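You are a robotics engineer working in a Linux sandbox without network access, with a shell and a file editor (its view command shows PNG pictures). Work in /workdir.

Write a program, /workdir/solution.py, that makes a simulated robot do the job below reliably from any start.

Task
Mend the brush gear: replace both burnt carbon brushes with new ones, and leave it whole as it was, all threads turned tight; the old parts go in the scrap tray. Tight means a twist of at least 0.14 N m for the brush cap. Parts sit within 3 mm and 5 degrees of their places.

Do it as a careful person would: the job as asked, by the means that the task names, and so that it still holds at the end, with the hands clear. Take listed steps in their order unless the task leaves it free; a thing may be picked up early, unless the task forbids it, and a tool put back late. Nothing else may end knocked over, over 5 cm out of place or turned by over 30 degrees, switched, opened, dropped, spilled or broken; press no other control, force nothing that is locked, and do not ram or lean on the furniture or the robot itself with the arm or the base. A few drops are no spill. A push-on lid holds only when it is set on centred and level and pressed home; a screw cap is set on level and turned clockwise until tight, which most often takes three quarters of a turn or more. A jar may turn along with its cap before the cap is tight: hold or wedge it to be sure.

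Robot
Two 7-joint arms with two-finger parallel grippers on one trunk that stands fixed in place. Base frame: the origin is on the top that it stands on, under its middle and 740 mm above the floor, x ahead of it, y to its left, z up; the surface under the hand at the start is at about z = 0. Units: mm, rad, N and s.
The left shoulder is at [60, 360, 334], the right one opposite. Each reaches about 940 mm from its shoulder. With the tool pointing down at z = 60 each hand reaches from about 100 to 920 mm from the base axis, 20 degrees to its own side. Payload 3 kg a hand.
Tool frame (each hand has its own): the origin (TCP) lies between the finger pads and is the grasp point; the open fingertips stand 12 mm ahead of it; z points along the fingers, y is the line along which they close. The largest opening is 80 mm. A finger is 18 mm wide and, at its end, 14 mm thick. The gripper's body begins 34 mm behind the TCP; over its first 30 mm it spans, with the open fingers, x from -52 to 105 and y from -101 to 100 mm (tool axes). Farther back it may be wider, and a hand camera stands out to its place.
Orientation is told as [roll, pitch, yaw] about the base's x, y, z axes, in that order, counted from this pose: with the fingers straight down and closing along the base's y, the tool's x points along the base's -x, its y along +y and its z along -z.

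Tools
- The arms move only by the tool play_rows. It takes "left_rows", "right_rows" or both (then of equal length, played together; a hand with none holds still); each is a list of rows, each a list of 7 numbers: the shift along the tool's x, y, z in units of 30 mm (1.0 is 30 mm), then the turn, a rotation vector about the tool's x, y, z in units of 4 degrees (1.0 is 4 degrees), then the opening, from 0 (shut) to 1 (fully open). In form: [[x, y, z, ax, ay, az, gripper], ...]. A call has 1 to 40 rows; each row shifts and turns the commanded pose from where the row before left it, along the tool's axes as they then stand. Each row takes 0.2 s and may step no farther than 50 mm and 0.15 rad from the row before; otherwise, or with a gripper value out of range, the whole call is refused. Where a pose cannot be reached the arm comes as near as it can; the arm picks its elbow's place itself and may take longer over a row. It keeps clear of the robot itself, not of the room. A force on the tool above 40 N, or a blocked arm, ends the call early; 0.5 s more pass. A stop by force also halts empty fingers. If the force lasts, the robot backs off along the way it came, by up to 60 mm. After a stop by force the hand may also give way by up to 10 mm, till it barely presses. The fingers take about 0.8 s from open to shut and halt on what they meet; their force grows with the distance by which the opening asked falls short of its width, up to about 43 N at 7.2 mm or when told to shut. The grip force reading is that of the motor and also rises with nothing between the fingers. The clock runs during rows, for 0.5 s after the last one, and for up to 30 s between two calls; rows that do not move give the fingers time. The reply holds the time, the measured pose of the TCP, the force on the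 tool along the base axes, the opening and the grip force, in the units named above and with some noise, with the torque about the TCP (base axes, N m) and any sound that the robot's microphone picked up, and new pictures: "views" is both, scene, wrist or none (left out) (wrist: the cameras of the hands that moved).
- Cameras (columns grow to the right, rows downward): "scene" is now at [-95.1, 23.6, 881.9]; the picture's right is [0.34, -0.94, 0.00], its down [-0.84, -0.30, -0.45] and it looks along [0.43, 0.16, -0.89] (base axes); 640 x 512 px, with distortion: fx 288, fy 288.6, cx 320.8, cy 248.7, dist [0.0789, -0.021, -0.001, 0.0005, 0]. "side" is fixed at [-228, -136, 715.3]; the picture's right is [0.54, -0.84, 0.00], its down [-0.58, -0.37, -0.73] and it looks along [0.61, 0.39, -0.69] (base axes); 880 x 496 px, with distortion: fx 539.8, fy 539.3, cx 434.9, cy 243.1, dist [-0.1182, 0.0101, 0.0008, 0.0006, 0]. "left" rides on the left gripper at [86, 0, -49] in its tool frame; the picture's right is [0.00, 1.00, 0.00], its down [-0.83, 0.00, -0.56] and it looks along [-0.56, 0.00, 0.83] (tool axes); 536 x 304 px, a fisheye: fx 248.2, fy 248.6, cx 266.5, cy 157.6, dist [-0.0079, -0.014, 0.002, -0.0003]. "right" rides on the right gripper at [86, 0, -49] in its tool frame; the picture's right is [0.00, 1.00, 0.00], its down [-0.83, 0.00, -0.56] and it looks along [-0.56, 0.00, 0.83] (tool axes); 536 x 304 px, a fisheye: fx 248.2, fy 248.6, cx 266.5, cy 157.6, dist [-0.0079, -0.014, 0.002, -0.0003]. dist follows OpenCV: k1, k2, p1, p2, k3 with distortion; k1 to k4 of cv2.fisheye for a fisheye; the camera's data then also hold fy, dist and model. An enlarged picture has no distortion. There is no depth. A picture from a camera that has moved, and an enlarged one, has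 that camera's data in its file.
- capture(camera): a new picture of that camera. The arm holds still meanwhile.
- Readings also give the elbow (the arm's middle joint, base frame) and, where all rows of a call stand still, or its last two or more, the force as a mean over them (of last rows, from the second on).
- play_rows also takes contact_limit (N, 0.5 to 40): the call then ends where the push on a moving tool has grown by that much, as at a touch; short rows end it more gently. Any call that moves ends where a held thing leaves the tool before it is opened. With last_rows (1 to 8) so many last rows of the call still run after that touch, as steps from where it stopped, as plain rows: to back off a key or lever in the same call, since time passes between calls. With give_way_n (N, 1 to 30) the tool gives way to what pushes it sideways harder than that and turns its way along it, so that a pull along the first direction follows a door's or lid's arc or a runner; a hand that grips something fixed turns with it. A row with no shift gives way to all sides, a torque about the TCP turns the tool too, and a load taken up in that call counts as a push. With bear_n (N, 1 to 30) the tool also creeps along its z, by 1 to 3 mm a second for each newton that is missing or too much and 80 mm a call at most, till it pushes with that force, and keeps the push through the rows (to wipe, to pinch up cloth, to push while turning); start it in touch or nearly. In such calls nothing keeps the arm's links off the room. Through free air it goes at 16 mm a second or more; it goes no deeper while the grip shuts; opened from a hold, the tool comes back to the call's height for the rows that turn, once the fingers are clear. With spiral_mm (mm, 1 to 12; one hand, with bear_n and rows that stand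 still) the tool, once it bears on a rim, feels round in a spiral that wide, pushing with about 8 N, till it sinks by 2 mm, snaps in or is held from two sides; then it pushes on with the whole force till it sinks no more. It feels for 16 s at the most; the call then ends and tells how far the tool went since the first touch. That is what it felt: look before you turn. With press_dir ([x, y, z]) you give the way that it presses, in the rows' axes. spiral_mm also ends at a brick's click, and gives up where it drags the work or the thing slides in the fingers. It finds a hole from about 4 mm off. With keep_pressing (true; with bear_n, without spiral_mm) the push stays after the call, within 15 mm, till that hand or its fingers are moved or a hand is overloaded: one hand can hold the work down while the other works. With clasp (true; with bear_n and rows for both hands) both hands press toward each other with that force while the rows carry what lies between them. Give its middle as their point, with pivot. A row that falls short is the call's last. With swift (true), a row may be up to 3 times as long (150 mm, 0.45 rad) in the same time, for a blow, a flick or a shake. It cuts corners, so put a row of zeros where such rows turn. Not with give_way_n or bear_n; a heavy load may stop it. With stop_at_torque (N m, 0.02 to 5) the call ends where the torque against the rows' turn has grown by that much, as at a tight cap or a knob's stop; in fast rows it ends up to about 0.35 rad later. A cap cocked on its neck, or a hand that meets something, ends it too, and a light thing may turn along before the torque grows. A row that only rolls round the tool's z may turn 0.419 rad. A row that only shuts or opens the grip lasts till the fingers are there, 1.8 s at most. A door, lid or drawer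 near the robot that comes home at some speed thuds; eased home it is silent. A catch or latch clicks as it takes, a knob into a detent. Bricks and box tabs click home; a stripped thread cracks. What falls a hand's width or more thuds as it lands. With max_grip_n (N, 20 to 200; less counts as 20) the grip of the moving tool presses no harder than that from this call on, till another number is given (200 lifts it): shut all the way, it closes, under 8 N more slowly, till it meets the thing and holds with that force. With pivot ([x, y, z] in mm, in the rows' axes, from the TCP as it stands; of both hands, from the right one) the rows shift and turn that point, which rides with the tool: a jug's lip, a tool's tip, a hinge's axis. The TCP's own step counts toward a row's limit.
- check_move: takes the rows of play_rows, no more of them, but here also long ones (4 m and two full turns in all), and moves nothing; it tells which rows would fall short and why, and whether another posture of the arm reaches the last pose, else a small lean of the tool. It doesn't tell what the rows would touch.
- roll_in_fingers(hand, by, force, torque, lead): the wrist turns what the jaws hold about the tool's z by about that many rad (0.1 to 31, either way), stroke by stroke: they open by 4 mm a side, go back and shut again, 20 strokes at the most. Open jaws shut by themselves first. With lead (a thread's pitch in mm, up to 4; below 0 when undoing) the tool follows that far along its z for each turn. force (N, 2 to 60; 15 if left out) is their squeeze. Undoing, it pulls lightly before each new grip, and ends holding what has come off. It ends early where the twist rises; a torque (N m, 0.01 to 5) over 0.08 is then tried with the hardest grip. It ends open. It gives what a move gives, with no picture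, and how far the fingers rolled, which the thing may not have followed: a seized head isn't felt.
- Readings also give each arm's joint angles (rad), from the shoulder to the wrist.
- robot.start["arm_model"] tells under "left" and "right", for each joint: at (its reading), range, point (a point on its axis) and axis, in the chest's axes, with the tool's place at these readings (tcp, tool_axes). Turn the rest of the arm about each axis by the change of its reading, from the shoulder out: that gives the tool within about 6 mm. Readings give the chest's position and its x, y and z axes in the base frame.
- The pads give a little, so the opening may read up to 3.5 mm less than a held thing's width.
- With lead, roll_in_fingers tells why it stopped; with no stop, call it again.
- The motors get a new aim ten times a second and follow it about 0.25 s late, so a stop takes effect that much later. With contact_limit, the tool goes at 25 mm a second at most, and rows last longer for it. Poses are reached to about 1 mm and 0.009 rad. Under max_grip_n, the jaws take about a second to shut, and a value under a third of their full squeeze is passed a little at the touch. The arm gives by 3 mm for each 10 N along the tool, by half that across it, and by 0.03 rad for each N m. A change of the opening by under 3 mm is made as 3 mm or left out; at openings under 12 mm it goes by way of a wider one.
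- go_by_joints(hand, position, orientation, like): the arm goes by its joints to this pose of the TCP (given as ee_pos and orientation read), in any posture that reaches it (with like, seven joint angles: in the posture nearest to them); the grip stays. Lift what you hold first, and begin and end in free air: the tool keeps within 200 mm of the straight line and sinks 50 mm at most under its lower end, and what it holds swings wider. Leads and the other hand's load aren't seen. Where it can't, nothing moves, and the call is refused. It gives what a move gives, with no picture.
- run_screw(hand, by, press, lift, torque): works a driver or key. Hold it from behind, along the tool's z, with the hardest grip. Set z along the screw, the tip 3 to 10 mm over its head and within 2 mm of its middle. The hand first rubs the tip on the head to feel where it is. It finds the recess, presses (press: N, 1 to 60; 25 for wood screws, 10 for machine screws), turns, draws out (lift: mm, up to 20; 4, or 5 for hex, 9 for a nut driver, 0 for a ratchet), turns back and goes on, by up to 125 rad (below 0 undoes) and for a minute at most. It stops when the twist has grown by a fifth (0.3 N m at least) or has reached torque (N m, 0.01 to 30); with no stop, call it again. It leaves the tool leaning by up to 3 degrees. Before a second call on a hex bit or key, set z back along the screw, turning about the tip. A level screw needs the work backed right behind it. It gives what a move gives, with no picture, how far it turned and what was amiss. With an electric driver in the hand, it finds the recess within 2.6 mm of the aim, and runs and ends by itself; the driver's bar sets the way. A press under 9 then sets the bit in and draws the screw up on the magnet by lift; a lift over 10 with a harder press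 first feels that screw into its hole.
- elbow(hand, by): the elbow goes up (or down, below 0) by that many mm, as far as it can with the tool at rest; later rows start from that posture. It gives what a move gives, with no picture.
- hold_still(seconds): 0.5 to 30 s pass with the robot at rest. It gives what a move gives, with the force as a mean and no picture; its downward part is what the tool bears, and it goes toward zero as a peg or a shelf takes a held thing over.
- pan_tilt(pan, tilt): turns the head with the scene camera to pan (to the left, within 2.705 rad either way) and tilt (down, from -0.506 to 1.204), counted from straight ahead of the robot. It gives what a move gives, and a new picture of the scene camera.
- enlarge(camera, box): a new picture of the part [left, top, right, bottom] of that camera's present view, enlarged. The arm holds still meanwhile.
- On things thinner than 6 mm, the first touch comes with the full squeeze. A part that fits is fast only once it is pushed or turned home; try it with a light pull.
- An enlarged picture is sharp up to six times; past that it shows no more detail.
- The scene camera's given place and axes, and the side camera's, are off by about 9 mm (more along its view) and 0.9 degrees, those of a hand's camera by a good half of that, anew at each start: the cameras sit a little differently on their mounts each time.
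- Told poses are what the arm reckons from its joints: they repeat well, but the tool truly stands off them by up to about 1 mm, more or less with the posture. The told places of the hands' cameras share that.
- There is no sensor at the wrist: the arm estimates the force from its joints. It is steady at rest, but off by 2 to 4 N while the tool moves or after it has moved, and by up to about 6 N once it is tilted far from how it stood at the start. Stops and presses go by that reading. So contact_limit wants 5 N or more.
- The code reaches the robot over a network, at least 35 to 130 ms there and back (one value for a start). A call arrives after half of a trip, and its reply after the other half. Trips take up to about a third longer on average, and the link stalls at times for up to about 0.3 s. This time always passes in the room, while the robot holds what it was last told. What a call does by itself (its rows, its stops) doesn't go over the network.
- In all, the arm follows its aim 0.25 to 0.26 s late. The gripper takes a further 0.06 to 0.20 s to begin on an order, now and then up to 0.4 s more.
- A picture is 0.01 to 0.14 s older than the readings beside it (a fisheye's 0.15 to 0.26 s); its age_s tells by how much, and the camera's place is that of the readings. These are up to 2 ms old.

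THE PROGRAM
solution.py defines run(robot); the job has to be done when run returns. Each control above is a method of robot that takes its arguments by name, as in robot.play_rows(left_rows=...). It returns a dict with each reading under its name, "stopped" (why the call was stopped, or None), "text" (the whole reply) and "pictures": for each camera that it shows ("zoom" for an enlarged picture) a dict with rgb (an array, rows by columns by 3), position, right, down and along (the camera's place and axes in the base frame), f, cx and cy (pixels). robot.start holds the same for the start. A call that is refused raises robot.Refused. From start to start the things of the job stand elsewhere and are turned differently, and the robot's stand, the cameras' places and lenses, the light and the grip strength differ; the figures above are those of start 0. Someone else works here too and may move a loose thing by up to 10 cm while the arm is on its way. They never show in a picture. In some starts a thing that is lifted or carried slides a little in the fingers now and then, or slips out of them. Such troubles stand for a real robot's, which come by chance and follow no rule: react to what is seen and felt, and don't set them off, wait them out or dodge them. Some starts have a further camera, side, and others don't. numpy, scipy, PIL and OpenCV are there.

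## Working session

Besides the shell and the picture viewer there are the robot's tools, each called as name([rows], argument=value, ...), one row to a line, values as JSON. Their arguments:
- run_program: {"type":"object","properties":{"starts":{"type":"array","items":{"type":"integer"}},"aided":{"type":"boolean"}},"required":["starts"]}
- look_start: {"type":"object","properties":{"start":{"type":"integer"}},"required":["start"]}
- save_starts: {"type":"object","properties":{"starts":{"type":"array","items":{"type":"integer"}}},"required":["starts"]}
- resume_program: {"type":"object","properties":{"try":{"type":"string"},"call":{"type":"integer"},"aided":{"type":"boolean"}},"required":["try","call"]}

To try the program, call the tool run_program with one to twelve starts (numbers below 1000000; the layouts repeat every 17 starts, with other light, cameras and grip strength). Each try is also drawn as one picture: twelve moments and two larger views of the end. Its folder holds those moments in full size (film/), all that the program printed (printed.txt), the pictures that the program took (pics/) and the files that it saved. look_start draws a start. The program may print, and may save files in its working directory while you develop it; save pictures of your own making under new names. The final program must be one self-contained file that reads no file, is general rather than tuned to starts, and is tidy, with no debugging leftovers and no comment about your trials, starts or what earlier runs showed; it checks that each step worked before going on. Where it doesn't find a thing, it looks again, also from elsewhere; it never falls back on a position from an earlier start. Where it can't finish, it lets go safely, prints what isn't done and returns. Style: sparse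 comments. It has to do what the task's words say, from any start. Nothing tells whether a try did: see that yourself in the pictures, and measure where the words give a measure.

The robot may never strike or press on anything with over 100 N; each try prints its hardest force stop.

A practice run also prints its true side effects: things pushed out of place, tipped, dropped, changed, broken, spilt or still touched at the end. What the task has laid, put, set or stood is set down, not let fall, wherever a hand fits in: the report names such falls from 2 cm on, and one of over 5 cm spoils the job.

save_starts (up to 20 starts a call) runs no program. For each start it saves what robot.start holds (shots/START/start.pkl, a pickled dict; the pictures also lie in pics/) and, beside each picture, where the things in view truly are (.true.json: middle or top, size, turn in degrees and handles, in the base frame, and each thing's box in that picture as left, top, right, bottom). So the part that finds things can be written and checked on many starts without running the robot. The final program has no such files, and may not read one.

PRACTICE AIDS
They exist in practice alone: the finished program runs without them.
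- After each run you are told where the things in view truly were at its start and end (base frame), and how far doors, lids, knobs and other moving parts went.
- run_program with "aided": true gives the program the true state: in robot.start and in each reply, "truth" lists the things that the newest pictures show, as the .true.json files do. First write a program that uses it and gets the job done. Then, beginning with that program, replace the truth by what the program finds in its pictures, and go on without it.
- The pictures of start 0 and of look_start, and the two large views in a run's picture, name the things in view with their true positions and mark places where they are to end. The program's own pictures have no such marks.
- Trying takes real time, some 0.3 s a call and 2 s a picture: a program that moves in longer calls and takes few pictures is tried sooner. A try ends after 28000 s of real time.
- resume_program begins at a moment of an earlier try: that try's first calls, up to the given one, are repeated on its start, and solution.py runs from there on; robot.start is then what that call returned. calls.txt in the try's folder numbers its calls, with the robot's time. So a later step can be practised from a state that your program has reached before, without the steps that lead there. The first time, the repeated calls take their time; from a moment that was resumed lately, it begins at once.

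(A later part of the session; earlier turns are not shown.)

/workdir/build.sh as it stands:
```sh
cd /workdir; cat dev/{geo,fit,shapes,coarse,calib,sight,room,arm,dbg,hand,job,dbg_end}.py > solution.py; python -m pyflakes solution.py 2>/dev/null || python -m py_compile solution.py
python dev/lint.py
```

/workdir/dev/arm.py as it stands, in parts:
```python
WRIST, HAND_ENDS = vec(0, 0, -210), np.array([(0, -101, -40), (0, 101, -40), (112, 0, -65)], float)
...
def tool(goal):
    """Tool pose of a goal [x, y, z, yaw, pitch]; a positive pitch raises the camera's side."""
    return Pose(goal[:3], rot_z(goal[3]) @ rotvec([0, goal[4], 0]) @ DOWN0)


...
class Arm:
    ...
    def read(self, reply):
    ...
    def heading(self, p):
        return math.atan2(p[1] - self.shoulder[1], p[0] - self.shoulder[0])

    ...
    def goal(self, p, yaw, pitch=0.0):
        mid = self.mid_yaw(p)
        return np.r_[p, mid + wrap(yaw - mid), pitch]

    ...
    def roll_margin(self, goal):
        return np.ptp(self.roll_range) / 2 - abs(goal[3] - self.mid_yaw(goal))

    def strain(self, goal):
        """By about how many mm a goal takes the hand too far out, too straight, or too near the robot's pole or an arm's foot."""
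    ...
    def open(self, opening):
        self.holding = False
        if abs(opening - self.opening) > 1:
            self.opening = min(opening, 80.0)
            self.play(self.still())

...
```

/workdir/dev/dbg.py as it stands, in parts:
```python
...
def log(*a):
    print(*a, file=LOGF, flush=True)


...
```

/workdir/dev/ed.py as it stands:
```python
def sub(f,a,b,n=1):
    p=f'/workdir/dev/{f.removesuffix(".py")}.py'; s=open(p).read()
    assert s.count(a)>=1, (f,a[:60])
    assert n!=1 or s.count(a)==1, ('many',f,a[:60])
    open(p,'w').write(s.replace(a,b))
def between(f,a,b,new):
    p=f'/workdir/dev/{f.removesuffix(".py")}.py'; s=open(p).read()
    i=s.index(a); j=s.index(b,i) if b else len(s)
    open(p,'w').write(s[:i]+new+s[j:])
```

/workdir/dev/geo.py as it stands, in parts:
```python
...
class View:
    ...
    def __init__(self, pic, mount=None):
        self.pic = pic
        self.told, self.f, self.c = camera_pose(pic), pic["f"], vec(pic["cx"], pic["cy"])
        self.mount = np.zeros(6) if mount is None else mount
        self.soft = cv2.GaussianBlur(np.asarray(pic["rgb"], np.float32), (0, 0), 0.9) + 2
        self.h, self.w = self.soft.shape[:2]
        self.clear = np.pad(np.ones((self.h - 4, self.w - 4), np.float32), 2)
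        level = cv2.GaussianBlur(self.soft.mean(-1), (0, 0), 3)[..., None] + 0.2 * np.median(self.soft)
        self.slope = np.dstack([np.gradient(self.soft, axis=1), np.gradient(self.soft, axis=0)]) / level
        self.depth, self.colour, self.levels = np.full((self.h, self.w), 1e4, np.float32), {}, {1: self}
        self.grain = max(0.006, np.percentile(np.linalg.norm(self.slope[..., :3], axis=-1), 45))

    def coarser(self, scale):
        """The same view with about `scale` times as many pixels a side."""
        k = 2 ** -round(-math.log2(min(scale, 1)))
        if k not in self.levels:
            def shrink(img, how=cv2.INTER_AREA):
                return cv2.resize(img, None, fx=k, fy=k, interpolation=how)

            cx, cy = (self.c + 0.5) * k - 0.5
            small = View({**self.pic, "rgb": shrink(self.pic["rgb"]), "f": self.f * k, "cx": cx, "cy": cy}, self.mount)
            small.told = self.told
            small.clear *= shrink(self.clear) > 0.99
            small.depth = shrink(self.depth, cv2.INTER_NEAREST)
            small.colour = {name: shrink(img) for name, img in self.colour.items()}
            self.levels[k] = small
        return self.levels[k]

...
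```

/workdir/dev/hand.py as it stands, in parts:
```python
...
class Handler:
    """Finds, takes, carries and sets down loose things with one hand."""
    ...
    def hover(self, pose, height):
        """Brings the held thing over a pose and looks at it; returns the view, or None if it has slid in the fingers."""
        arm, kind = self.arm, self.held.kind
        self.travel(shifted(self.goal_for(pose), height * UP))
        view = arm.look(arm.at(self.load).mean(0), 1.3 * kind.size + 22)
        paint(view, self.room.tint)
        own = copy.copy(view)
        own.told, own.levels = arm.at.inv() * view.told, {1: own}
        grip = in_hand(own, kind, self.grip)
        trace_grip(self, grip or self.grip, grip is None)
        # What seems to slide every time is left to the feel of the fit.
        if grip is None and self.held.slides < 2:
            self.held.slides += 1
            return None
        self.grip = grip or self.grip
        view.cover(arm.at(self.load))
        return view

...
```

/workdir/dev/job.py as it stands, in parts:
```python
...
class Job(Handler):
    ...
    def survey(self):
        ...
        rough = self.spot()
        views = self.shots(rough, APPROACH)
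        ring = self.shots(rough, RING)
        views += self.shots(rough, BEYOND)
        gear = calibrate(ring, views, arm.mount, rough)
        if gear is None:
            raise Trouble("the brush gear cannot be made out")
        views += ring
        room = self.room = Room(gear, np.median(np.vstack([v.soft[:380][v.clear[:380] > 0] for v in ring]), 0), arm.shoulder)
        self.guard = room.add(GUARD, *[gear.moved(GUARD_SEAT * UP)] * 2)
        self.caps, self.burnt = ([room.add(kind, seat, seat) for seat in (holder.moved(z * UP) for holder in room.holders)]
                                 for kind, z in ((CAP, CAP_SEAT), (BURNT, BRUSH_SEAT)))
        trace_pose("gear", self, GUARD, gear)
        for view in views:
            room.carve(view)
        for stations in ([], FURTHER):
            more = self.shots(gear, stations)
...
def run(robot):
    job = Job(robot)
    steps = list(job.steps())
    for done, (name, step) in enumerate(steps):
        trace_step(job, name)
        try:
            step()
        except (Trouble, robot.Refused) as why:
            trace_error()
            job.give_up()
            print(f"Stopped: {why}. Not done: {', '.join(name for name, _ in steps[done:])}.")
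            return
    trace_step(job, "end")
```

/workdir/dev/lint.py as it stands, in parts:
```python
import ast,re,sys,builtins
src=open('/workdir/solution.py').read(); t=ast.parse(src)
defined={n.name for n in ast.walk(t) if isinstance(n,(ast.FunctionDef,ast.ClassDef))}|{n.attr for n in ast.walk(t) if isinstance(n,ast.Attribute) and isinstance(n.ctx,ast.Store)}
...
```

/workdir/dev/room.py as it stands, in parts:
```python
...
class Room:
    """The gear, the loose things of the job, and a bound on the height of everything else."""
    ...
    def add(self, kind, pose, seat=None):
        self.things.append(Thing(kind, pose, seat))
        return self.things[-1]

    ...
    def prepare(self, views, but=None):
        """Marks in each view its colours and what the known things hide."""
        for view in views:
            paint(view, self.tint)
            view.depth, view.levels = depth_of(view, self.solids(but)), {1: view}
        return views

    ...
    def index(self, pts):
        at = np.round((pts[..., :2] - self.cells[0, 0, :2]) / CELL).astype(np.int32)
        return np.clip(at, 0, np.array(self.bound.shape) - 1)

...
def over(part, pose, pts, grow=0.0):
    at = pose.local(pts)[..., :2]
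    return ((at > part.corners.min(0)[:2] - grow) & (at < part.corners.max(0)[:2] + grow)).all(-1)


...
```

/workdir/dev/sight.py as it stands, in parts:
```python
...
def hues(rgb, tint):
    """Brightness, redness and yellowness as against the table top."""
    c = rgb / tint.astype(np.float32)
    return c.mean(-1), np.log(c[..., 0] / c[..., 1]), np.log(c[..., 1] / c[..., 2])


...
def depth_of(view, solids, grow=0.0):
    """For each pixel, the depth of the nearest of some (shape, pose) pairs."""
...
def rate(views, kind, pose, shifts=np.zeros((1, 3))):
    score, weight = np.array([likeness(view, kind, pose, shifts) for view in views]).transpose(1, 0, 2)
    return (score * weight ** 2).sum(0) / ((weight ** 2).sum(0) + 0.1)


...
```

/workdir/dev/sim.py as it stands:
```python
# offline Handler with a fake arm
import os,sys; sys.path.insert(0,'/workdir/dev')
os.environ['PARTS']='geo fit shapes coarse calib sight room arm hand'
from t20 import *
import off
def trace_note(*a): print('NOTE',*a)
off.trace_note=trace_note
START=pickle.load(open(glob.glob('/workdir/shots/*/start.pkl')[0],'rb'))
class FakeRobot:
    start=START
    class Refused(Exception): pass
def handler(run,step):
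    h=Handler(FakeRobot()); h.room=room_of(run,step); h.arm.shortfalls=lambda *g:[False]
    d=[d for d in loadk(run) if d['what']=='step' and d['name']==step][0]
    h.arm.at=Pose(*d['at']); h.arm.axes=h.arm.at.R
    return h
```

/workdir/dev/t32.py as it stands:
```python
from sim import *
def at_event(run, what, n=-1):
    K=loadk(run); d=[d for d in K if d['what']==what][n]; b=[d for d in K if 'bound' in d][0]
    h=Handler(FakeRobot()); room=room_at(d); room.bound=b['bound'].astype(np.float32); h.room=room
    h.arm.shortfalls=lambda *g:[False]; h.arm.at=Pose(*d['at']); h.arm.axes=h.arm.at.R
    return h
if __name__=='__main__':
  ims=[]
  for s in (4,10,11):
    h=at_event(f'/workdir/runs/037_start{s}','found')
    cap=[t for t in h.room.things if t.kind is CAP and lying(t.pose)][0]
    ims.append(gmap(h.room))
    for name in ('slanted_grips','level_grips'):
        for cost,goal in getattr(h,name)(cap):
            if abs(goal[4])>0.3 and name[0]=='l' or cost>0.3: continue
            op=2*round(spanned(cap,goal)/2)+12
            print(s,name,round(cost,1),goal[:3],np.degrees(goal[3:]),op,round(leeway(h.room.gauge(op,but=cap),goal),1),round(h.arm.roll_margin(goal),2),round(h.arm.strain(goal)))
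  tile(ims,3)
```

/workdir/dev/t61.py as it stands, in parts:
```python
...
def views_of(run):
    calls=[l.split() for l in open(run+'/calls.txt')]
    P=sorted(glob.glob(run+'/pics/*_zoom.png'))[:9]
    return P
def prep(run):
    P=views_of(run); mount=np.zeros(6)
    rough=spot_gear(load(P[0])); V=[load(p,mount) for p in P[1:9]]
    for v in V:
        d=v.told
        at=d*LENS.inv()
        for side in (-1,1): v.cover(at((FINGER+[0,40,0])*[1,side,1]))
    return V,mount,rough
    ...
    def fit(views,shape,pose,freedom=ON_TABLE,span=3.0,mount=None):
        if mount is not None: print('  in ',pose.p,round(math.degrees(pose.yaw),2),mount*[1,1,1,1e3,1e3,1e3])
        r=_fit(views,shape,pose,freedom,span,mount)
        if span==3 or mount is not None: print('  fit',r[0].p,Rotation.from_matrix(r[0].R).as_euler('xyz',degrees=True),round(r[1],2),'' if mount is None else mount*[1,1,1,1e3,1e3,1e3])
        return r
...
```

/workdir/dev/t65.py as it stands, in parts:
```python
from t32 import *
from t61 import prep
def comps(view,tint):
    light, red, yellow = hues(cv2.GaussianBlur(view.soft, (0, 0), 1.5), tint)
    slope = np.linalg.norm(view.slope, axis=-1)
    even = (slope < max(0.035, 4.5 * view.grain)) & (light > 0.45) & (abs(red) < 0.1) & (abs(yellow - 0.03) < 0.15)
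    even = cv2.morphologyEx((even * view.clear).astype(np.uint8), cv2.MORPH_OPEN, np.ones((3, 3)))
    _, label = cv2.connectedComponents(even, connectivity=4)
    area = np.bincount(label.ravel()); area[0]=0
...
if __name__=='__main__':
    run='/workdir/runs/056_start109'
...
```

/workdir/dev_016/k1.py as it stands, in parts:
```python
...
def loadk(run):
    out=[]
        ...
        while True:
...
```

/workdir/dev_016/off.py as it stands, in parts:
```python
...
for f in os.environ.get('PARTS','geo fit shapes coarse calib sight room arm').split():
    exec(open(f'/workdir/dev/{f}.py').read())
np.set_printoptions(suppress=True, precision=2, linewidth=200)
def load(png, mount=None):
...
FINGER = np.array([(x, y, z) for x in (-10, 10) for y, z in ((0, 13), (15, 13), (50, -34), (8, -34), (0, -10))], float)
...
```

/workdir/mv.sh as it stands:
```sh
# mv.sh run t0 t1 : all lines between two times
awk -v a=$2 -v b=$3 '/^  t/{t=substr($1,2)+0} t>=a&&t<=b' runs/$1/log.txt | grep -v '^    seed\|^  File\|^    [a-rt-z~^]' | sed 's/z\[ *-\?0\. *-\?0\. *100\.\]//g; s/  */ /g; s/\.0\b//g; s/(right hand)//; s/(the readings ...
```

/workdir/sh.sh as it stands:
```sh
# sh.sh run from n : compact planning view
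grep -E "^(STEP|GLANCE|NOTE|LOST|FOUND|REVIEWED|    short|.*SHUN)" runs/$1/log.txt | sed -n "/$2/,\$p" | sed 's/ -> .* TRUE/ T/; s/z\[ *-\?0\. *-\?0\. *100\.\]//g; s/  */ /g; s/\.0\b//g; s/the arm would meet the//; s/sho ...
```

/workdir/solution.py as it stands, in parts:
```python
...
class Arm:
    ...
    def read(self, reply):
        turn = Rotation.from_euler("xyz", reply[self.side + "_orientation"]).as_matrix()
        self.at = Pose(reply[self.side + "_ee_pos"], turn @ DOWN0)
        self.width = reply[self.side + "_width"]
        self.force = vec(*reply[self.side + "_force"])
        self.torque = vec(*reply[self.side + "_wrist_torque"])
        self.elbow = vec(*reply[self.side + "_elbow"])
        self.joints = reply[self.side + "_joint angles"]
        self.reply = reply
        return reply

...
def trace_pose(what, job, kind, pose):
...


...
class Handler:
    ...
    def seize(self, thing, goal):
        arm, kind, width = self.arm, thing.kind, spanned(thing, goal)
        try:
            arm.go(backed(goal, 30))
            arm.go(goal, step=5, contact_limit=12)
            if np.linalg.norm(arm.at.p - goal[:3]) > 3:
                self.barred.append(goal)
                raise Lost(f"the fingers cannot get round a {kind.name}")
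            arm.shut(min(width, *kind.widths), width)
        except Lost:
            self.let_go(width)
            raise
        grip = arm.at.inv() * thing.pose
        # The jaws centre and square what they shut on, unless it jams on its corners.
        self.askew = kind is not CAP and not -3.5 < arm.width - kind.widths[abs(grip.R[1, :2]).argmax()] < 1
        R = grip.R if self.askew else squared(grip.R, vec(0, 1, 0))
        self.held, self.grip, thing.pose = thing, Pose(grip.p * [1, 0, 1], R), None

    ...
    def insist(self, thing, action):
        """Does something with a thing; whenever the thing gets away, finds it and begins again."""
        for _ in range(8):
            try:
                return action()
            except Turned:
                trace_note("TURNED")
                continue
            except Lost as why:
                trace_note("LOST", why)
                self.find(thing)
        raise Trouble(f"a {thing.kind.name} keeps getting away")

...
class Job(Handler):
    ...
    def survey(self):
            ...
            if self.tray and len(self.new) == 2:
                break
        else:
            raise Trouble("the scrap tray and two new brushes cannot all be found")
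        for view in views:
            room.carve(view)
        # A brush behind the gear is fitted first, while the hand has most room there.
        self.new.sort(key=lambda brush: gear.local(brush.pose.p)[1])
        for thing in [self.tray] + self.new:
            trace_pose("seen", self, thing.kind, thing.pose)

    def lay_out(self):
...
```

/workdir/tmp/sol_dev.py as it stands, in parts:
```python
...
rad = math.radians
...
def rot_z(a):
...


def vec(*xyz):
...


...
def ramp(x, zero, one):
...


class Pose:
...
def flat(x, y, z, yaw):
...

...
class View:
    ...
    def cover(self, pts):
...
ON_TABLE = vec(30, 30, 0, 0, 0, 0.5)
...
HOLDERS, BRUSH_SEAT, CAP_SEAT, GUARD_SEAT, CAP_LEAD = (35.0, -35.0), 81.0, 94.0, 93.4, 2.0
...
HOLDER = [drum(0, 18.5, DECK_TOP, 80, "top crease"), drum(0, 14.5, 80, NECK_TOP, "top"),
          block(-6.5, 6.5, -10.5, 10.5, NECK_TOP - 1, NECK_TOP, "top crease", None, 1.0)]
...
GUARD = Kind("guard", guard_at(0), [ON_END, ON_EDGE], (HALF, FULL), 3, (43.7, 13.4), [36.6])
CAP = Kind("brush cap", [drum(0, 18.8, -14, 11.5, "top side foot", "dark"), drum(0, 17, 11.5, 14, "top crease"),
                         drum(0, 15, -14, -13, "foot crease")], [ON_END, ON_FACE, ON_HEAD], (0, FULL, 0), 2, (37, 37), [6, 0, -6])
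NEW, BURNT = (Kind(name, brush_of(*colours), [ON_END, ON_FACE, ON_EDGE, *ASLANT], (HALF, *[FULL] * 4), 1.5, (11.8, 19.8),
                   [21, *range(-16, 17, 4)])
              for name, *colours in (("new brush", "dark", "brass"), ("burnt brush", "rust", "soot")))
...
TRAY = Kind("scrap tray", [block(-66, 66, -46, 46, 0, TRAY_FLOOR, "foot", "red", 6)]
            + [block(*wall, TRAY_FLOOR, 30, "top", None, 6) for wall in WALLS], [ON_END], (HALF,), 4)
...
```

```bash
cd /workdir/dev; cat > t66.py <<'E'
from t65 import *
R=[]
seen=set()
for run in sorted(glob.glob('/workdir/runs/0[3-5]*'))[::-1]:
    s=run.split('start')[1]
    if s in seen or not os.path.exists(run+'/log.txt'): continue
    try: V,mount,rough=prep(run)
    except Exception as e: continue
    ring=[v for v in V if abs(v.told.p[2]-279)<15]
    if len(ring)!=4: continue
    seen.add(s)
    px=np.vstack([v.soft[:380][v.clear[:380]>0] for v in ring]); tint=np.median(px,0)
    light,red,yellow=hues(px,tint)
    br=light>np.percentile(light,40)
    C=[c for v in V for c in comps(v,tint)]
    big=np.array([c for c in C if c[0]>=30]); w=big[:,0]
    R.append([int(s),*tint,*(w@big[:,1:]/w.sum()),big[:,3].min(),big[:,3].max(),np.median(red[br]),np.median(yellow[br]),np.median(red),np.median(yellow)])
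R=np.array(R); pickle.dump(R,open('/workdir/tmp/tints.pkl','wb'))
np.set_printoptions(precision=3)
print(len(R)); print(R.mean(0)); print(R.std(0)); print(R[np.argsort(R[:,6])[[0,1,2,3,4,5,-3,-2,-1]]])
E
python t66.py
```

```text
65
[ 61.108 115.955 108.062  88.39    1.12   -0.015  -0.052  -0.059  -0.044  -0.014  -0.05   -0.015  -0.054]
[38.045 12.652 11.553  9.763  0.029  0.006  0.012  0.013  0.011  0.005  0.012  0.005  0.012]
[[109.    106.214 100.802  79.725   1.185  -0.019  -0.091  -0.1    -0.08   -0.019  -0.09   -0.02   -0.094]
 [  5.    121.571 110.329  86.033   1.126  -0.039  -0.078  -0.09   -0.07   -0.037  -0.077  -0.038  -0.081]
 [ 16.    113.164  97.5    74.252   1.172  -0.02   -0.077  -0.09   -0.07   -0.02   -0.074  -0.021  -0.077]
 [112.    101.954  96.237  79.978   1.137  -0.021  -0.071  -0.08   -0.06   -0.024  -0.074  -0.024  -0.08 ]
 [  4.    110.683 102.294  85.864   1.162  -0.02   -0.071  -0.08   -0.06   -0.017  -0.069  -0.017  -0.072]
 [ 10.    137.716 116.938  91.461   1.126  -0.029  -0.07   -0.08   -0.06   -0.026  -0.069  -0.026  -0.072]
 [ 31.    111.272 109.07   93.56    1.107  -0.01   -0.035  -0.04   -0.03   -0.008  -0.032  -0.009  -0.034]
 [ 46.     94.242  89.51   72.827   1.119  -0.013  -0.035  -0.04   -0.03   -0.014  -0.033  -0.015  -0.036]
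 [100.    117.502 111.253  99.732   1.157  -0.02   -0.035  -0.04   -0.03   -0.02   -0.035  -0.022  -0.038]]
```

```bash
cd /workdir/dev; cp sight.py /workdir/tmp/sight_old.py; python - <<'E'
from ed import *
between('sight.py','def hues(rgb, tint):','def depth_of(','''def table_tint(views):
    """The colour of the table top, which fills most of some views."""
    rgb = np.vstack([view.soft[view.clear > 0] for view in views])
    light = rgb.mean(1, keepdims=True)
    return np.median(light) * np.median(rgb / light, 0)


def hues(rgb, tint):
    """Brightness, redness and yellowness as against the table top."""
    c = rgb / tint.astype(np.float32)
    return c.mean(-1), np.log(c[..., 0] / c[..., 1]), np.log(c[..., 1] / c[..., 2])


def paint(view, tint):
    light, red, yellow = hues(view.soft, tint)
    view.colour = {
        "dark": ramp(light, 0.8, 0.62) * ramp(abs(red), 0.2, 0.12) * ramp(yellow, 0.2, 0.08),
        "brass": np.maximum(ramp(yellow, 0.15, 0.35), ramp(view.soft[..., 0], 235, 250)),
        "red": ramp(red, 0.19, 0.31) * ramp(yellow, 0.15, 0.05),
        "rust": ramp(light, 0.68, 0.54) * ramp(red, 0.045, 0.105) * ramp(red, 0.345, 0.275) * ramp(yellow, 0.15, 0.08),
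        "soot": ramp(light, 0.85, 0.7) * ramp(abs(red - 0.045), 0.12, 0.08) * ramp(abs(yellow - 0.05), 0.16, 0.1),
    }


def bare_table(view, tint):
    light, red, yellow = hues(cv2.GaussianBlur(view.soft, (0, 0), 1.5), tint)
    slope = np.linalg.norm(view.slope, axis=-1)
    even = (slope < max(0.035, 4.5 * view.grain)) & (light > 0.45) & (abs(red) < 0.1) & (abs(yellow - 0.08) < 0.15)
    even = cv2.morphologyEx((even * view.clear).astype(np.uint8), cv2.MORPH_OPEN, np.ones((3, 3)))
    _, label = cv2.connectedComponents(even, connectivity=4)
    area = np.bincount(label.ravel())
    keep = (area > 400) & (np.bincount(label.ravel(), yellow.ravel()) > -0.035 * area)
    keep[0] = False
    return cv2.morphologyEx(keep[label].astype(np.uint8), cv2.MORPH_CLOSE, np.ones((3, 3))) > 0


''')
E
grep -n "^def depth_of" sight.py; cat > t67.py <<'E'
from t32 import *
from t61 import prep
R=[];H=[];seen=set()
for run in sorted(glob.glob('/workdir/runs/0[3-5]*'))[::-1]:
    s=run.split('start')[1]
    if s in seen or not os.path.exists(run+'/log.txt'): continue
    try: V,mount,rough=prep(run)
    except Exception as e: continue
    ring=[v for v in V if abs(v.told.p[2]-279)<15]
    if len(ring)!=4: continue
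    seen.add(s)
    px=np.vstack([v.soft[:380][v.clear[:380]>0] for v in ring]); old=np.median(px,0)
    tint=table_tint(ring); C=[]
    for view in V:
        light, red, yellow = hues(cv2.GaussianBlur(view.soft, (0, 0), 1.5), tint)
        slope = np.linalg.norm(view.slope, axis=-1)
        even = (slope < max(0.035, 4.5 * view.grain)) & (light > 0.45) & (abs(red) < 0.1) & (abs(yellow - 0.08) < 0.15)
        even = cv2.morphologyEx((even * view.clear).astype(np.uint8), cv2.MORPH_OPEN, np.ones((3, 3)))
        _, label = cv2.connectedComponents(even, connectivity=4)
        area = np.bincount(label.ravel()); m=[np.bincount(label.ravel(),x.ravel())/area for x in (light,red,yellow)]
        C+=[(area[k],m[0][k],m[1][k],m[2][k]) for k in range(1,len(area)) if area[k]>400]
    C=np.array(C); H.append(C); big=C[C[:,0]>30000]; w=big[:,0]
    R.append([int(s),tint.mean()/old.mean(),*(w@big[:,1:]/w.sum()),big[:,3].min()])
R=np.array(R); H=np.vstack(H); np.set_printoptions(precision=3)
print(R.mean(0),R.std(0),R.min(0),R.max(0),sep='\n')
for lo,hi in ((400,2000),(2000,10000),(10000,1e6)):
    k=(H[:,0]>lo)&(H[:,0]<=hi); print(lo,np.histogram(H[k,3],np.arange(-0.07,0.04,0.01))[0])
E
python t67.py
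```

```text
42:def depth_of(view, solids, grow=0.0):
[61.108  1.012  1.103 -0.001  0.003 -0.005]
[38.045  0.008  0.023  0.001  0.001  0.006]
[ 0.     0.999  1.058 -0.003  0.001 -0.044]
[116.      1.039   1.162   0.      0.006   0.002]
400 [1101  362  147  111   17    8   15   22    5    1    0]
2000 [306 275  82   9   4   1   0   2   7   1   0]
10000 [ 34  35  11   0   1   5 163 345  64   1   0]
```

```bash
cd /workdir/dev; python - <<'E'
from ed import *
sub('sight.py','> -0.035 * area','> -0.03 * area')
sub('job.py','Room(gear, np.median(np.vstack([v.soft[:380][v.clear[:380] > 0] for v in ring]), 0), arm.shoulder)','Room(gear, table_tint(ring), arm.shoulder)')
E
cat > t68.py <<'E'
from t32 import *
from t61 import prep
import off
OLD=dict(off.__dict__); exec(open('/workdir/tmp/sight_old.py').read(),OLD)
KINDS={k.name:k for k in (GUARD,CAP,NEW,BURNT,TRAY)}
R={k:[] for k in KINDS}
for run in sorted(glob.glob('/workdir/runs/05[2-6]*')+glob.glob('/workdir/runs/04[6-9]*')):
    try: V,mount,rough=prep(run); K=loadk(run)
    except Exception as e: continue
    ring=[v for v in V if abs(v.told.p[2]-279)<15]
    if len(ring)!=4: continue
    tint=table_tint(ring)
    calls=[int(l.split()[0]) for l in open(run+'/calls.txt') if 'enlarge' in l]; P=sorted(glob.glob(run+'/pics/*_zoom.png'))
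    for d in K:
        if d['what'] not in('glance','sits') or 'tint' not in d or d['call'] not in calls: continue
        kind=KINDS[d['kind']]
        if d['what']=='sits':
            if kind is not BURNT: continue
            c=[Pose(*p) for n,p in d['things'] if n==kind.name and p is not None]; pose=min(c,key=lambda p:np.linalg.norm(p.p-d['at'][0]))
        else: pose=Pose(*d['pose'])
        v=load(P[calls.index(d['call'])],d['mount']); at=Pose(*d['at'])
        for side in (-1,1): v.cover(at((FINGER+[0,d['width']/2,0])*[1,side,1]))
        if d['what']=='sits': v.depth=depth_of(v,[(HOLDER,Pose(*d['gear'])*flat(u,0,0,0)) for u in HOLDERS])
        pose=fit([v],kind.shape,pose,ON_TABLE*0.2,3)[0]
        OLD['paint'](v,d['tint']); a=rate([v],kind,pose)[0]
        paint(v,tint); b=rate([v],kind,pose)[0]
        R[kind.name].append((a,b))
np.set_printoptions(precision=2)
for k,r in R.items():
    r=np.array(r); print(k,len(r),np.percentile(r[:,0],[5,15,50]),np.percentile(r[:,1],[5,15,50]),(r[:,1]-r[:,0]).min().round(2),(r[:,1]-r[:,0]).max().round(2))
E
timeout 570 python t68.py
```

```text
bash: 13702 Killed                     timeout 570 python t68.py
```

```bash
cd /workdir/dev; sed -i 's/^    try: V,mount,rough=prep(run); K=loadk(run)/    import gc; gc.collect()\n&/' t68.py; free -m | head -2; timeout 570 python t68.py
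```

```text
               total        used        free      shared  buff/cache   available
Mem:            3984         279        3805          13          48        3705
guard 62 [0.44 0.62 0.72] [0.45 0.62 0.72] -0.03 0.01
brush cap 124 [0.02 0.11 0.61] [0.02 0.11 0.61] 0.0 0.01
new brush 245 [0.   0.32 0.66] [0.   0.35 0.66] -0.01 0.05
burnt brush 201 [0.3  0.35 0.48] [0.29 0.34 0.49] -0.04 0.04
scrap tray 100 [0.55 0.61 0.7 ] [0.55 0.61 0.7 ] -0.0 0.01
```

```bash
cd /workdir/dev; python - <<'E'
from ed import *
sub('geo.py','np.float32), {}, {1: self}','np.float32), {}, {}')
sub('geo.py','''        if k not in self.levels:''','''        if k < 1 and k not in self.levels:''')
sub('geo.py','''        return self.levels[k]''','''        return self.levels.get(k, self)''')
sub('room.py','{1: view}','{}')
sub('hand.py','{1: own}','{}')
E
cd ..; bash build.sh; F='s/  */ /g; s/\.0\b//g; s/tz[-0-9.]* //; s/e\[[^]]*\] j[-0-9.,]*//; s/(right hand)//; s/the force on the tool changed by as much as asked/CONTACT/; s/.press_dir.: \[[^]]*\]//'; n=$(grep -n "NOTE MISS guard" runs/056_start115/log.txt | cut -d: -f1); sed -n "$((n-9)),$((n))p" runs/056_start115/log.txt | sed "$F" | cut -c1-170; grep -c short runs/056_start115/log.txt;  n=$(grep -n "NOTE MISS" runs/056_start112/log.txt | cut -d: -f1); sed -n "$((n-7)),$((n))p" runs/056_start112/log.txt | sed "$F" | cut -c1-270; grep "^GRIP\|^HOLDER" runs/056_start112/log.txt | sed "$F" | cut -c1-120 | head -6
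```

```text
attr? 1089 job __dict__
unused: ['VERBOSE', 'TRUTH']
 t742.3 n1 p[177.9 131.2 86.2] y84.8 p-0 w38.2 f[-1.5 -1.5 0.2]  
 t744.3 n7 p[177.5 131.9 56.3] y84.8 p-0 w38.2 f[ 0.2 -0.8 0.1]  {'contact_limit': 12}
 t745.7 n2 p[177.6 131.8 56.4] y84.8 p-0 w13.5 f[ 0.6 -0.6 0.4]  {'max_grip_n': 200}
 t746.9 n3 p[177. 131.7 68.5] y84.8 p-0 w13.5 f[-0.1 -1.2 -2.6]  
 t748.8 n6 p[222.9 105.4 183.5] y68.8 p0 w13.5 f[-2.4 -0.5 -1.3]  
 t750.6 n6 p[290.5 65.9 184.1] y45 p0.1 w13.5 f[-1.5 -0.8 -1.2]  
GRIP 660 guard [ 0.1 0. 37. ] -> [ 0.4 -0.3 -0. ] 0 0.74 0.60 [290.2 65.3 147.1] yaw45.4 z[ 0. -0. 100.] 
 t751.9 n1 p[289.7 65.6 173.5] y45 p0.1 w13.5 f[-1.9 0.5 1.1]  
 t753.4 n7 p[290.3 66. 160.2] y45 p0.1 w13.5 f[ 0.7 -2.3 0.5]  {'contact_limit': 8} stopped in row 5 : the force on the tool changed by as much as was asked
NOTE MISS guard
132
 t323.3 n2 p[266.1 38.4 145.8] y45.2 p-12 w19.2 f[-0.7 1.4 0.5]  
 t324.3 n2 p[265.9 38.8 136.5] y45.2 p-12 w19.2 f[-0.3 1.5 0.8]  {'contact_limit': 8}
 t325.6 n19 p[265.5 38.6 132.5] y45.2 p-12 w19.2 f[-0.3 1.5 0.8]  {'contact_limit': 6} stopped in row 4 : the force on the tool changed by as much as was asked
 t331.6 n2 p[262.3 36.7 102.6] y45.1 p-12.3 w19.2 f[-1.3 1.4 1. ]  {'bear_n': 10, 'spiral_mm': 3, } the right tool went since the first touch: [-3.3, -2.1, -29.9] stopped in row 2 : it sank and bears again, or is held from two sides
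 t332.6 n1 p[262.3 36.7 102.4] y45.1 p-12.3 w37.2 f[-1.2 1.3 0.5]  
 t333.6 n2 p[256.2 30.3 141. ] y45.1 p-12.3 w37.2 f[-0.7 1.6 -0.1]  
SITS 237 new brush [ 0. -0. 8.] 0.54 0.10 [266.5 38.1 89. ] 
NOTE MISS new brush
GRIP 189 new brush [ 0.9 -0. 21. ] -> [ 0.1 -0.5 0.3] 0 0.66 0.68 [315.9 88.3 134.4] yaw45.4 z[ 0. 0. 100.] 
HOLDER 0 [ 0. -0.1 -0. ] 0.89
GRIP 230 new brush [ 4.4 0. 21.1] -> [-0. -0.1 -0.2] -0 0.43 0.49 [266.2 38.4 135. ] yaw45.5 z[ -0. 0. 100.] 
HOLDER 1 [ 0.3 0.7 -0.1] 0.81
GRIP 265 new brush [ 0.6 0. 21. ] -> [ 0.1 -0. 0.5] -0 0.71 0.72 [267.6 37.4 134.8] yaw45.4 z[ 0. 0. 100.] 
HOLDER 1 [1. 0. 0.] 0.81
```

```bash
cd /workdir; grep -E "^(STEP|    short)" runs/056_start115/log.txt | sed 's/  */ /g; s/\.0\b//g; s/the arm would meet the//; s/row [0-9, ]* (row [0-9]*:/(/; s/; an.*//; s/short by//' | cut -c1-100 | awk '/short/{k=$2$3$4; c++; if(k==p) next; p=k} /STEP/{printf "[%d] ",c; c=0} {print}' | awk '/short/{n++; if(n>4) next} !/short/{n=0} {print}' | head -40; grep -c short runs/05[56]*/log.txt | cut -d: -f2 | tr '\n' ' '
```

```text
[0] STEP finding the parts 0 call 0
[0] STEP laying out the new brushes 49.5 call 46
[0] STEP taking off the guard 49.5 call 46
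[0] STEP unscrewing cap 1 84 call 63
[0] STEP unscrewing cap 2 147.5 call 99
[0] STEP scrapping burnt brush 1 222.5 call 141
[0] STEP scrapping burnt brush 2 247.9 call 163
[0] STEP fitting new brush 1 271.4 call 183
[0] STEP fitting new brush 2 296.5 call 202
 short [([429, 432, 44], 66, 0)] ( the arm is stretched;  67 mm and 0.227 rad; no clear posture reac
[132] STEP screwing on cap 1 554.6 call 531
[0] STEP screwing on cap 2 662.4 call 605
[0] STEP putting the guard back 733.9 call 646
[0] STEP taking the hand away 791.1 call 690
[0] STEP end 794.3 call 693
0 0 0 18 48 9 0 0 0 32 0 0 8 8 0 132 0 
```

```bash
cd /workdir; grep -E "^(STEP|    short|NOTE|GLANCE|.*SHUN)" runs/056_start115/log.txt | sed -n '/fitting new brush 2/,/screwing on cap 1/p' | sed 's/  */ /g; s/\.0\b//g; s/the arm would meet the//; s/row [0-9, ]* (row [0-9]*:/(/; s/; an.*//; s/; no cl.*//; s/short by//; s/z\[[^]]*\]//g' | cut -c1-100 | awk '/SHUN/{s++; next} /short/{k=$2$3$4$5$6; if(k==p) next; p=k} {print}' | awk 'NR<8 || NR>30' | head -24; grep -E "^    short" runs/055_start104/log.txt | sed 's/  */ /g; s/\.0\b//g; s/row [0-9, ]* (row [0-9]*:/(/; s/; an.*//; s/; no cl.*//; s/short by//' | awk '{k=$2$3$4$5$6; if(k==p) next; p=k; print}' | cut -c1-90 | head -8
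```

```text
STEP fitting new brush 2 296.5 call 202
NOTE grips 200
 short [([429, 432, 44], 66, 0)] ( the arm is stretched;  67 mm and 0.227 rad
 t303.8 n0 p[303.2 107.8 200.1] y65.8 p-0.1 w29.8 f[ 0.5 -0.2 0.7] tz0.02 e[ 130. -260. 637.] j0.4,-
 short [([429, 432, 44], 246, 0)] ( the arm is stretched;  71 mm and 0.628 rad
 t313.5 n0 p[303.2 107.8 199.9] y245.9 p0.1 w29.8 f[ 0.3 -1. 1.1] tz0.1 e[ 136. -263. 637.] j0.5,-0.
 short [([429, 432, 44], 66, -12)] ( the arm is stretched;  20 mm and 0.175 rad
 short [([429, 432, 44], -24, 18)] ( the arm is stretched;  41 mm and 0.349 rad
 t417.2 n0 p[303.6 106.6 200. ] y-24.1 p-0.1 w29.8 f[-0.7 0. -0.9] tz-0.01 e[ 129. -260. 637.] j0.4,
 short [([429, 432, 44], 156, 25)] ( the arm is stretched;  56 mm and 0.506 rad
 t426.9 n0 p[303.3 106.5 199.6] y155.8 p0.1 w29.8 f[-0.5 -1.9 0.1] tz0.01 e[ 135. -263. 637.] j0.5,-
 short [([429, 432, 44], 156, -25)] ( the arm is stretched;  75 mm and 0.105 rad
 t429.6 n0 p[303.3 106.8 199.8] y155.7 p0.1 w29.8 f[-1.2 -1. 0.4] tz0.04 e[ 135. -263. 637.] j0.5,-0
 short [([429, 432, 44], 66, 18)] ( the arm is stretched;  3 mm and 0.017 rad
 t435.8 n0 p[303.5 107.5 199.3] y65.9 p-0 w29.8 f[-0.9 -1.3 1.9] tz0.16 e[ 131. -260. 637.] j0.4,-0.
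 short [([429, 432, 44], -24, -25)] ( the arm is stretched;  60 mm and 0.279 rad
 t442.5 n0 p[303.3 107.7 199.5] y-24 p-0.2 w29.8 f[-1. -2.7 0.8] tz0.17 e[ 131. -260. 637.] j0.4,-0.
 short [([429, 432, 44], -24, 25)] ( the arm is stretched;  75 mm and 0.105 rad
 t445.2 n0 p[303.1 107.8 199.4] y-24 p-0.2 w29.8 f[-0.9 -2.6 0.7] tz0.17 e[ 131. -260. 637.] j0.4,-0
 short [([429, 432, 44], 81, 0)] ( the arm is stretched;  70 mm and 0.367 rad
 t452.8 n0 p[303.1 108. 200.3] y80.9 p-0.1 w29.8 f[-0.8 -2. 1.1] tz0.2 e[ 134. -262. 637.] j0.5,-0.1
 short [([429, 432, 44], 51, 0)] ( the arm is stretched;  70 mm and 0.105 rad
 t456.9 n0 p[303.4 107.7 199.9] y51 p-0.1 w29.8 f[-0.7 -0.8 1. ] tz0.14 e[ 132. -261. 637.] j0.5,-0.
 short [([429, 432, 44], 231, 0)] ( the arm is stretched;  71 mm and 0.628 rad
 short [([384, 427, 44], 177, 0)] ( the arm is stretched;  47 mm and 0.122 rad
 short [([384, 427, 44], -3, 0)] ( the arm is stretched;  49 mm and 0.506 rad
 short [([384, 427, 44], 87, 0)] ( the arm is stretched;  49 mm and 0.262 rad
 short [([384, 427, 44], 267, 0)] ( the arm is stretched;  49 mm and 0.524 rad
 short [([384, 427, 44], 87, -12)] ( the arm is stretched;  36 mm and 0 rad
 short [([384, 427, 44], 267, 12)] ( the arm is stretched;  36 mm and 0 rad
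 short [([384, 427, 44], 177, 12)] ( the arm is stretched;  28 mm and 0.157 rad
 short [([384, 427, 44], -3, -12)] ( the arm is stretched;  24 mm and 0.262 rad
```

```bash
cd /workdir/dev; python - <<'E'
from ed import *
between('arm.py','    def strain(self, goal):','    @property\n    def here','''    def strain(self, goal):
        """By about how many mm a goal takes the hand too far out, too straight, or too near the robot's pole or an arm's foot."""
        pose, other_foot = tool(goal), self.shoulder * [1, -1]
        wrist, bearing = pose(WRIST), rot_z(self.heading(pose(WRIST)))
        way = wrist - [*self.shoulder, self.height]
        span, (outward, sideways, _) = np.linalg.norm(way), pose.R[:, 2] @ bearing
        off_pole = self.shoulder @ bearing[:2, 1] * np.sign(self.shoulder[1])
        off_foot = np.linalg.norm(pose(HAND_ENDS)[:, :2] - other_foot, axis=1).min()
        # A hand that leans sideways in line with the forearm lets the wrist flip over.
        straight = max(400 * (outward - 0.45), min(800 * (pose.R[:, 2] @ way / span - 0.3), 200 * abs(sideways)))
        return max(0, 140 - off_pole, 240 - math.dist(wrist[:2], other_foot), 4 * (120 - off_foot), straight,
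                   330 - math.hypot(*way[:2]), 3 * (span - 785), 50 - 100 * self.roll_margin(goal))

''')
E
cat > t69.py <<'E'
from t32 import *
h=Handler(FakeRobot()); a=h.arm
for p,y,t in [((388,-103,42),-11,-42),((429,432,44),66,0),((429,432,44),66,-25),((429,432,44),66,-18),((384,427,44),87,-25),((94,56,44),100,0),((160,148,30),144,-42),((290,64,100),45,0)]:
    g=a.goal(vec(*p),rad(y),rad(t)); w=tool(g)(WRIST); way=w[:2]-a.shoulder; far=math.hypot(*way); of=a.shoulder*[1,-1]
    print(p,y,t,round(a.strain(g)),round(way@of[::-1]/far*-np.sign(a.shoulder[1])),round(a.shoulder@rot_z(a.heading(w))[:2,1]*np.sign(a.shoulder[1])))
E
python t69.py
```

```text
(388, -103, 42) -11 -42 123 250 250
(429, 432, 44) 66 0 277 206 206
(429, 432, 44) 66 -25 19 207 207
(429, 432, 44) 66 -18 87 207 207
(384, 427, 44) 87 -25 31 204 204
(94, 56, 44) 100 0 51 89 89
(160, 148, 30) 144 -42 19 215 215
(290, 64, 100) 45 0 0 224 224
```

```bash
cd /workdir; cat > final.py <<'E'
# builds the final solution.py from the dev parts, without the hooks
import re,ast
src=''.join(open(f'/workdir/dev/{f}.py').read() for f in 'geo fit shapes coarse calib sight room arm hand job'.split())
def sub(a,b):
    global src
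    assert src.count(a)==1,(a,src.count(a)); src=src.replace(a,b)
sub('''        for thing in [self.tray] + self.new:
            trace_pose("seen", self, thing.kind, thing.pose)
''','')
sub('except Lost as why:','except Lost:')
sub('''        self.force = vec(*reply[self.side + "_force"])
        self.torque = vec(*reply[self.side + "_wrist_torque"])
''','')
src=re.sub(r'(?m)^ *trace\w*\(.*\n','',src)
assert 'trace' not in src
head='''"""Replaces the two carbon brushes of a brush gear with the right hand, guided by its camera and by feel."""
'''
src=head+src
ast.parse(src)
open('/workdir/solution.py','w').write(src)
print(len(src.splitlines()),'lines; longest',max(map(len,src.splitlines())))
E
python final.py; python dev/lint.py; grep -n "^\s*#" solution.py | cut -c1-170; awk 'length>130' solution.py | wc -l; grep -n "open(\|print(\|pickle" solution.py | grep -v "arm.open\|def open"; python - <<'E'
import re
s=open('/workdir/solution.py').read()
print(re.findall(r'\n{4,}.{0,40}',s), re.findall(r'[^\n]\n{1,2}(?:def|class) .{0,30}',s))
E
```

```text
1680 lines; longest 134
unused: ['run']
305:# The gear's frame lies on the table under the middle of the guard; x points away from the rotor.
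606:        # What is not seen counts as tall behind the gear, where the leaflets stand, but not round the arm's own foot.
693:            # The wrist's joint faces the elbow, give or take the elbow's drift.
797:        # A hand that leans sideways in line with the forearm lets the wrist flip over.
1094:        # A burnt brush shows faintly in its holder: unless the fingers have just missed it there, they will feel for it.
1130:            # A cap is hollow: by its ends it is taken high up, at the rim.
1205:        # The jaws centre and square what they shut on, unless it jams on its corners.
1227:        # What seems to slide every time is left to the feel of the fit.
1342:            # A cap is too low for the hand to lean the whole way; it settles by itself.
1348:            # On top of an open holder, a brush lies clear of all that would be in the way of a slanted hand.
1466:        # A brush behind the gear is fitted first, while the hand has most room there.
3
1679:            print(f"Stopped: {why}. Not done: {', '.join(name for name, _ in steps[done:])}.")
[] []
```

```bash
cd /workdir/dev; python - <<'E'
from ed import *
sub('job.py','except (Trouble, robot.Refused) as why:','except Exception as why:')
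E
cd ..; bash build.sh
```

```text
attr? 1091 job __dict__
unused: ['TRUTH', 'VERBOSE']
```

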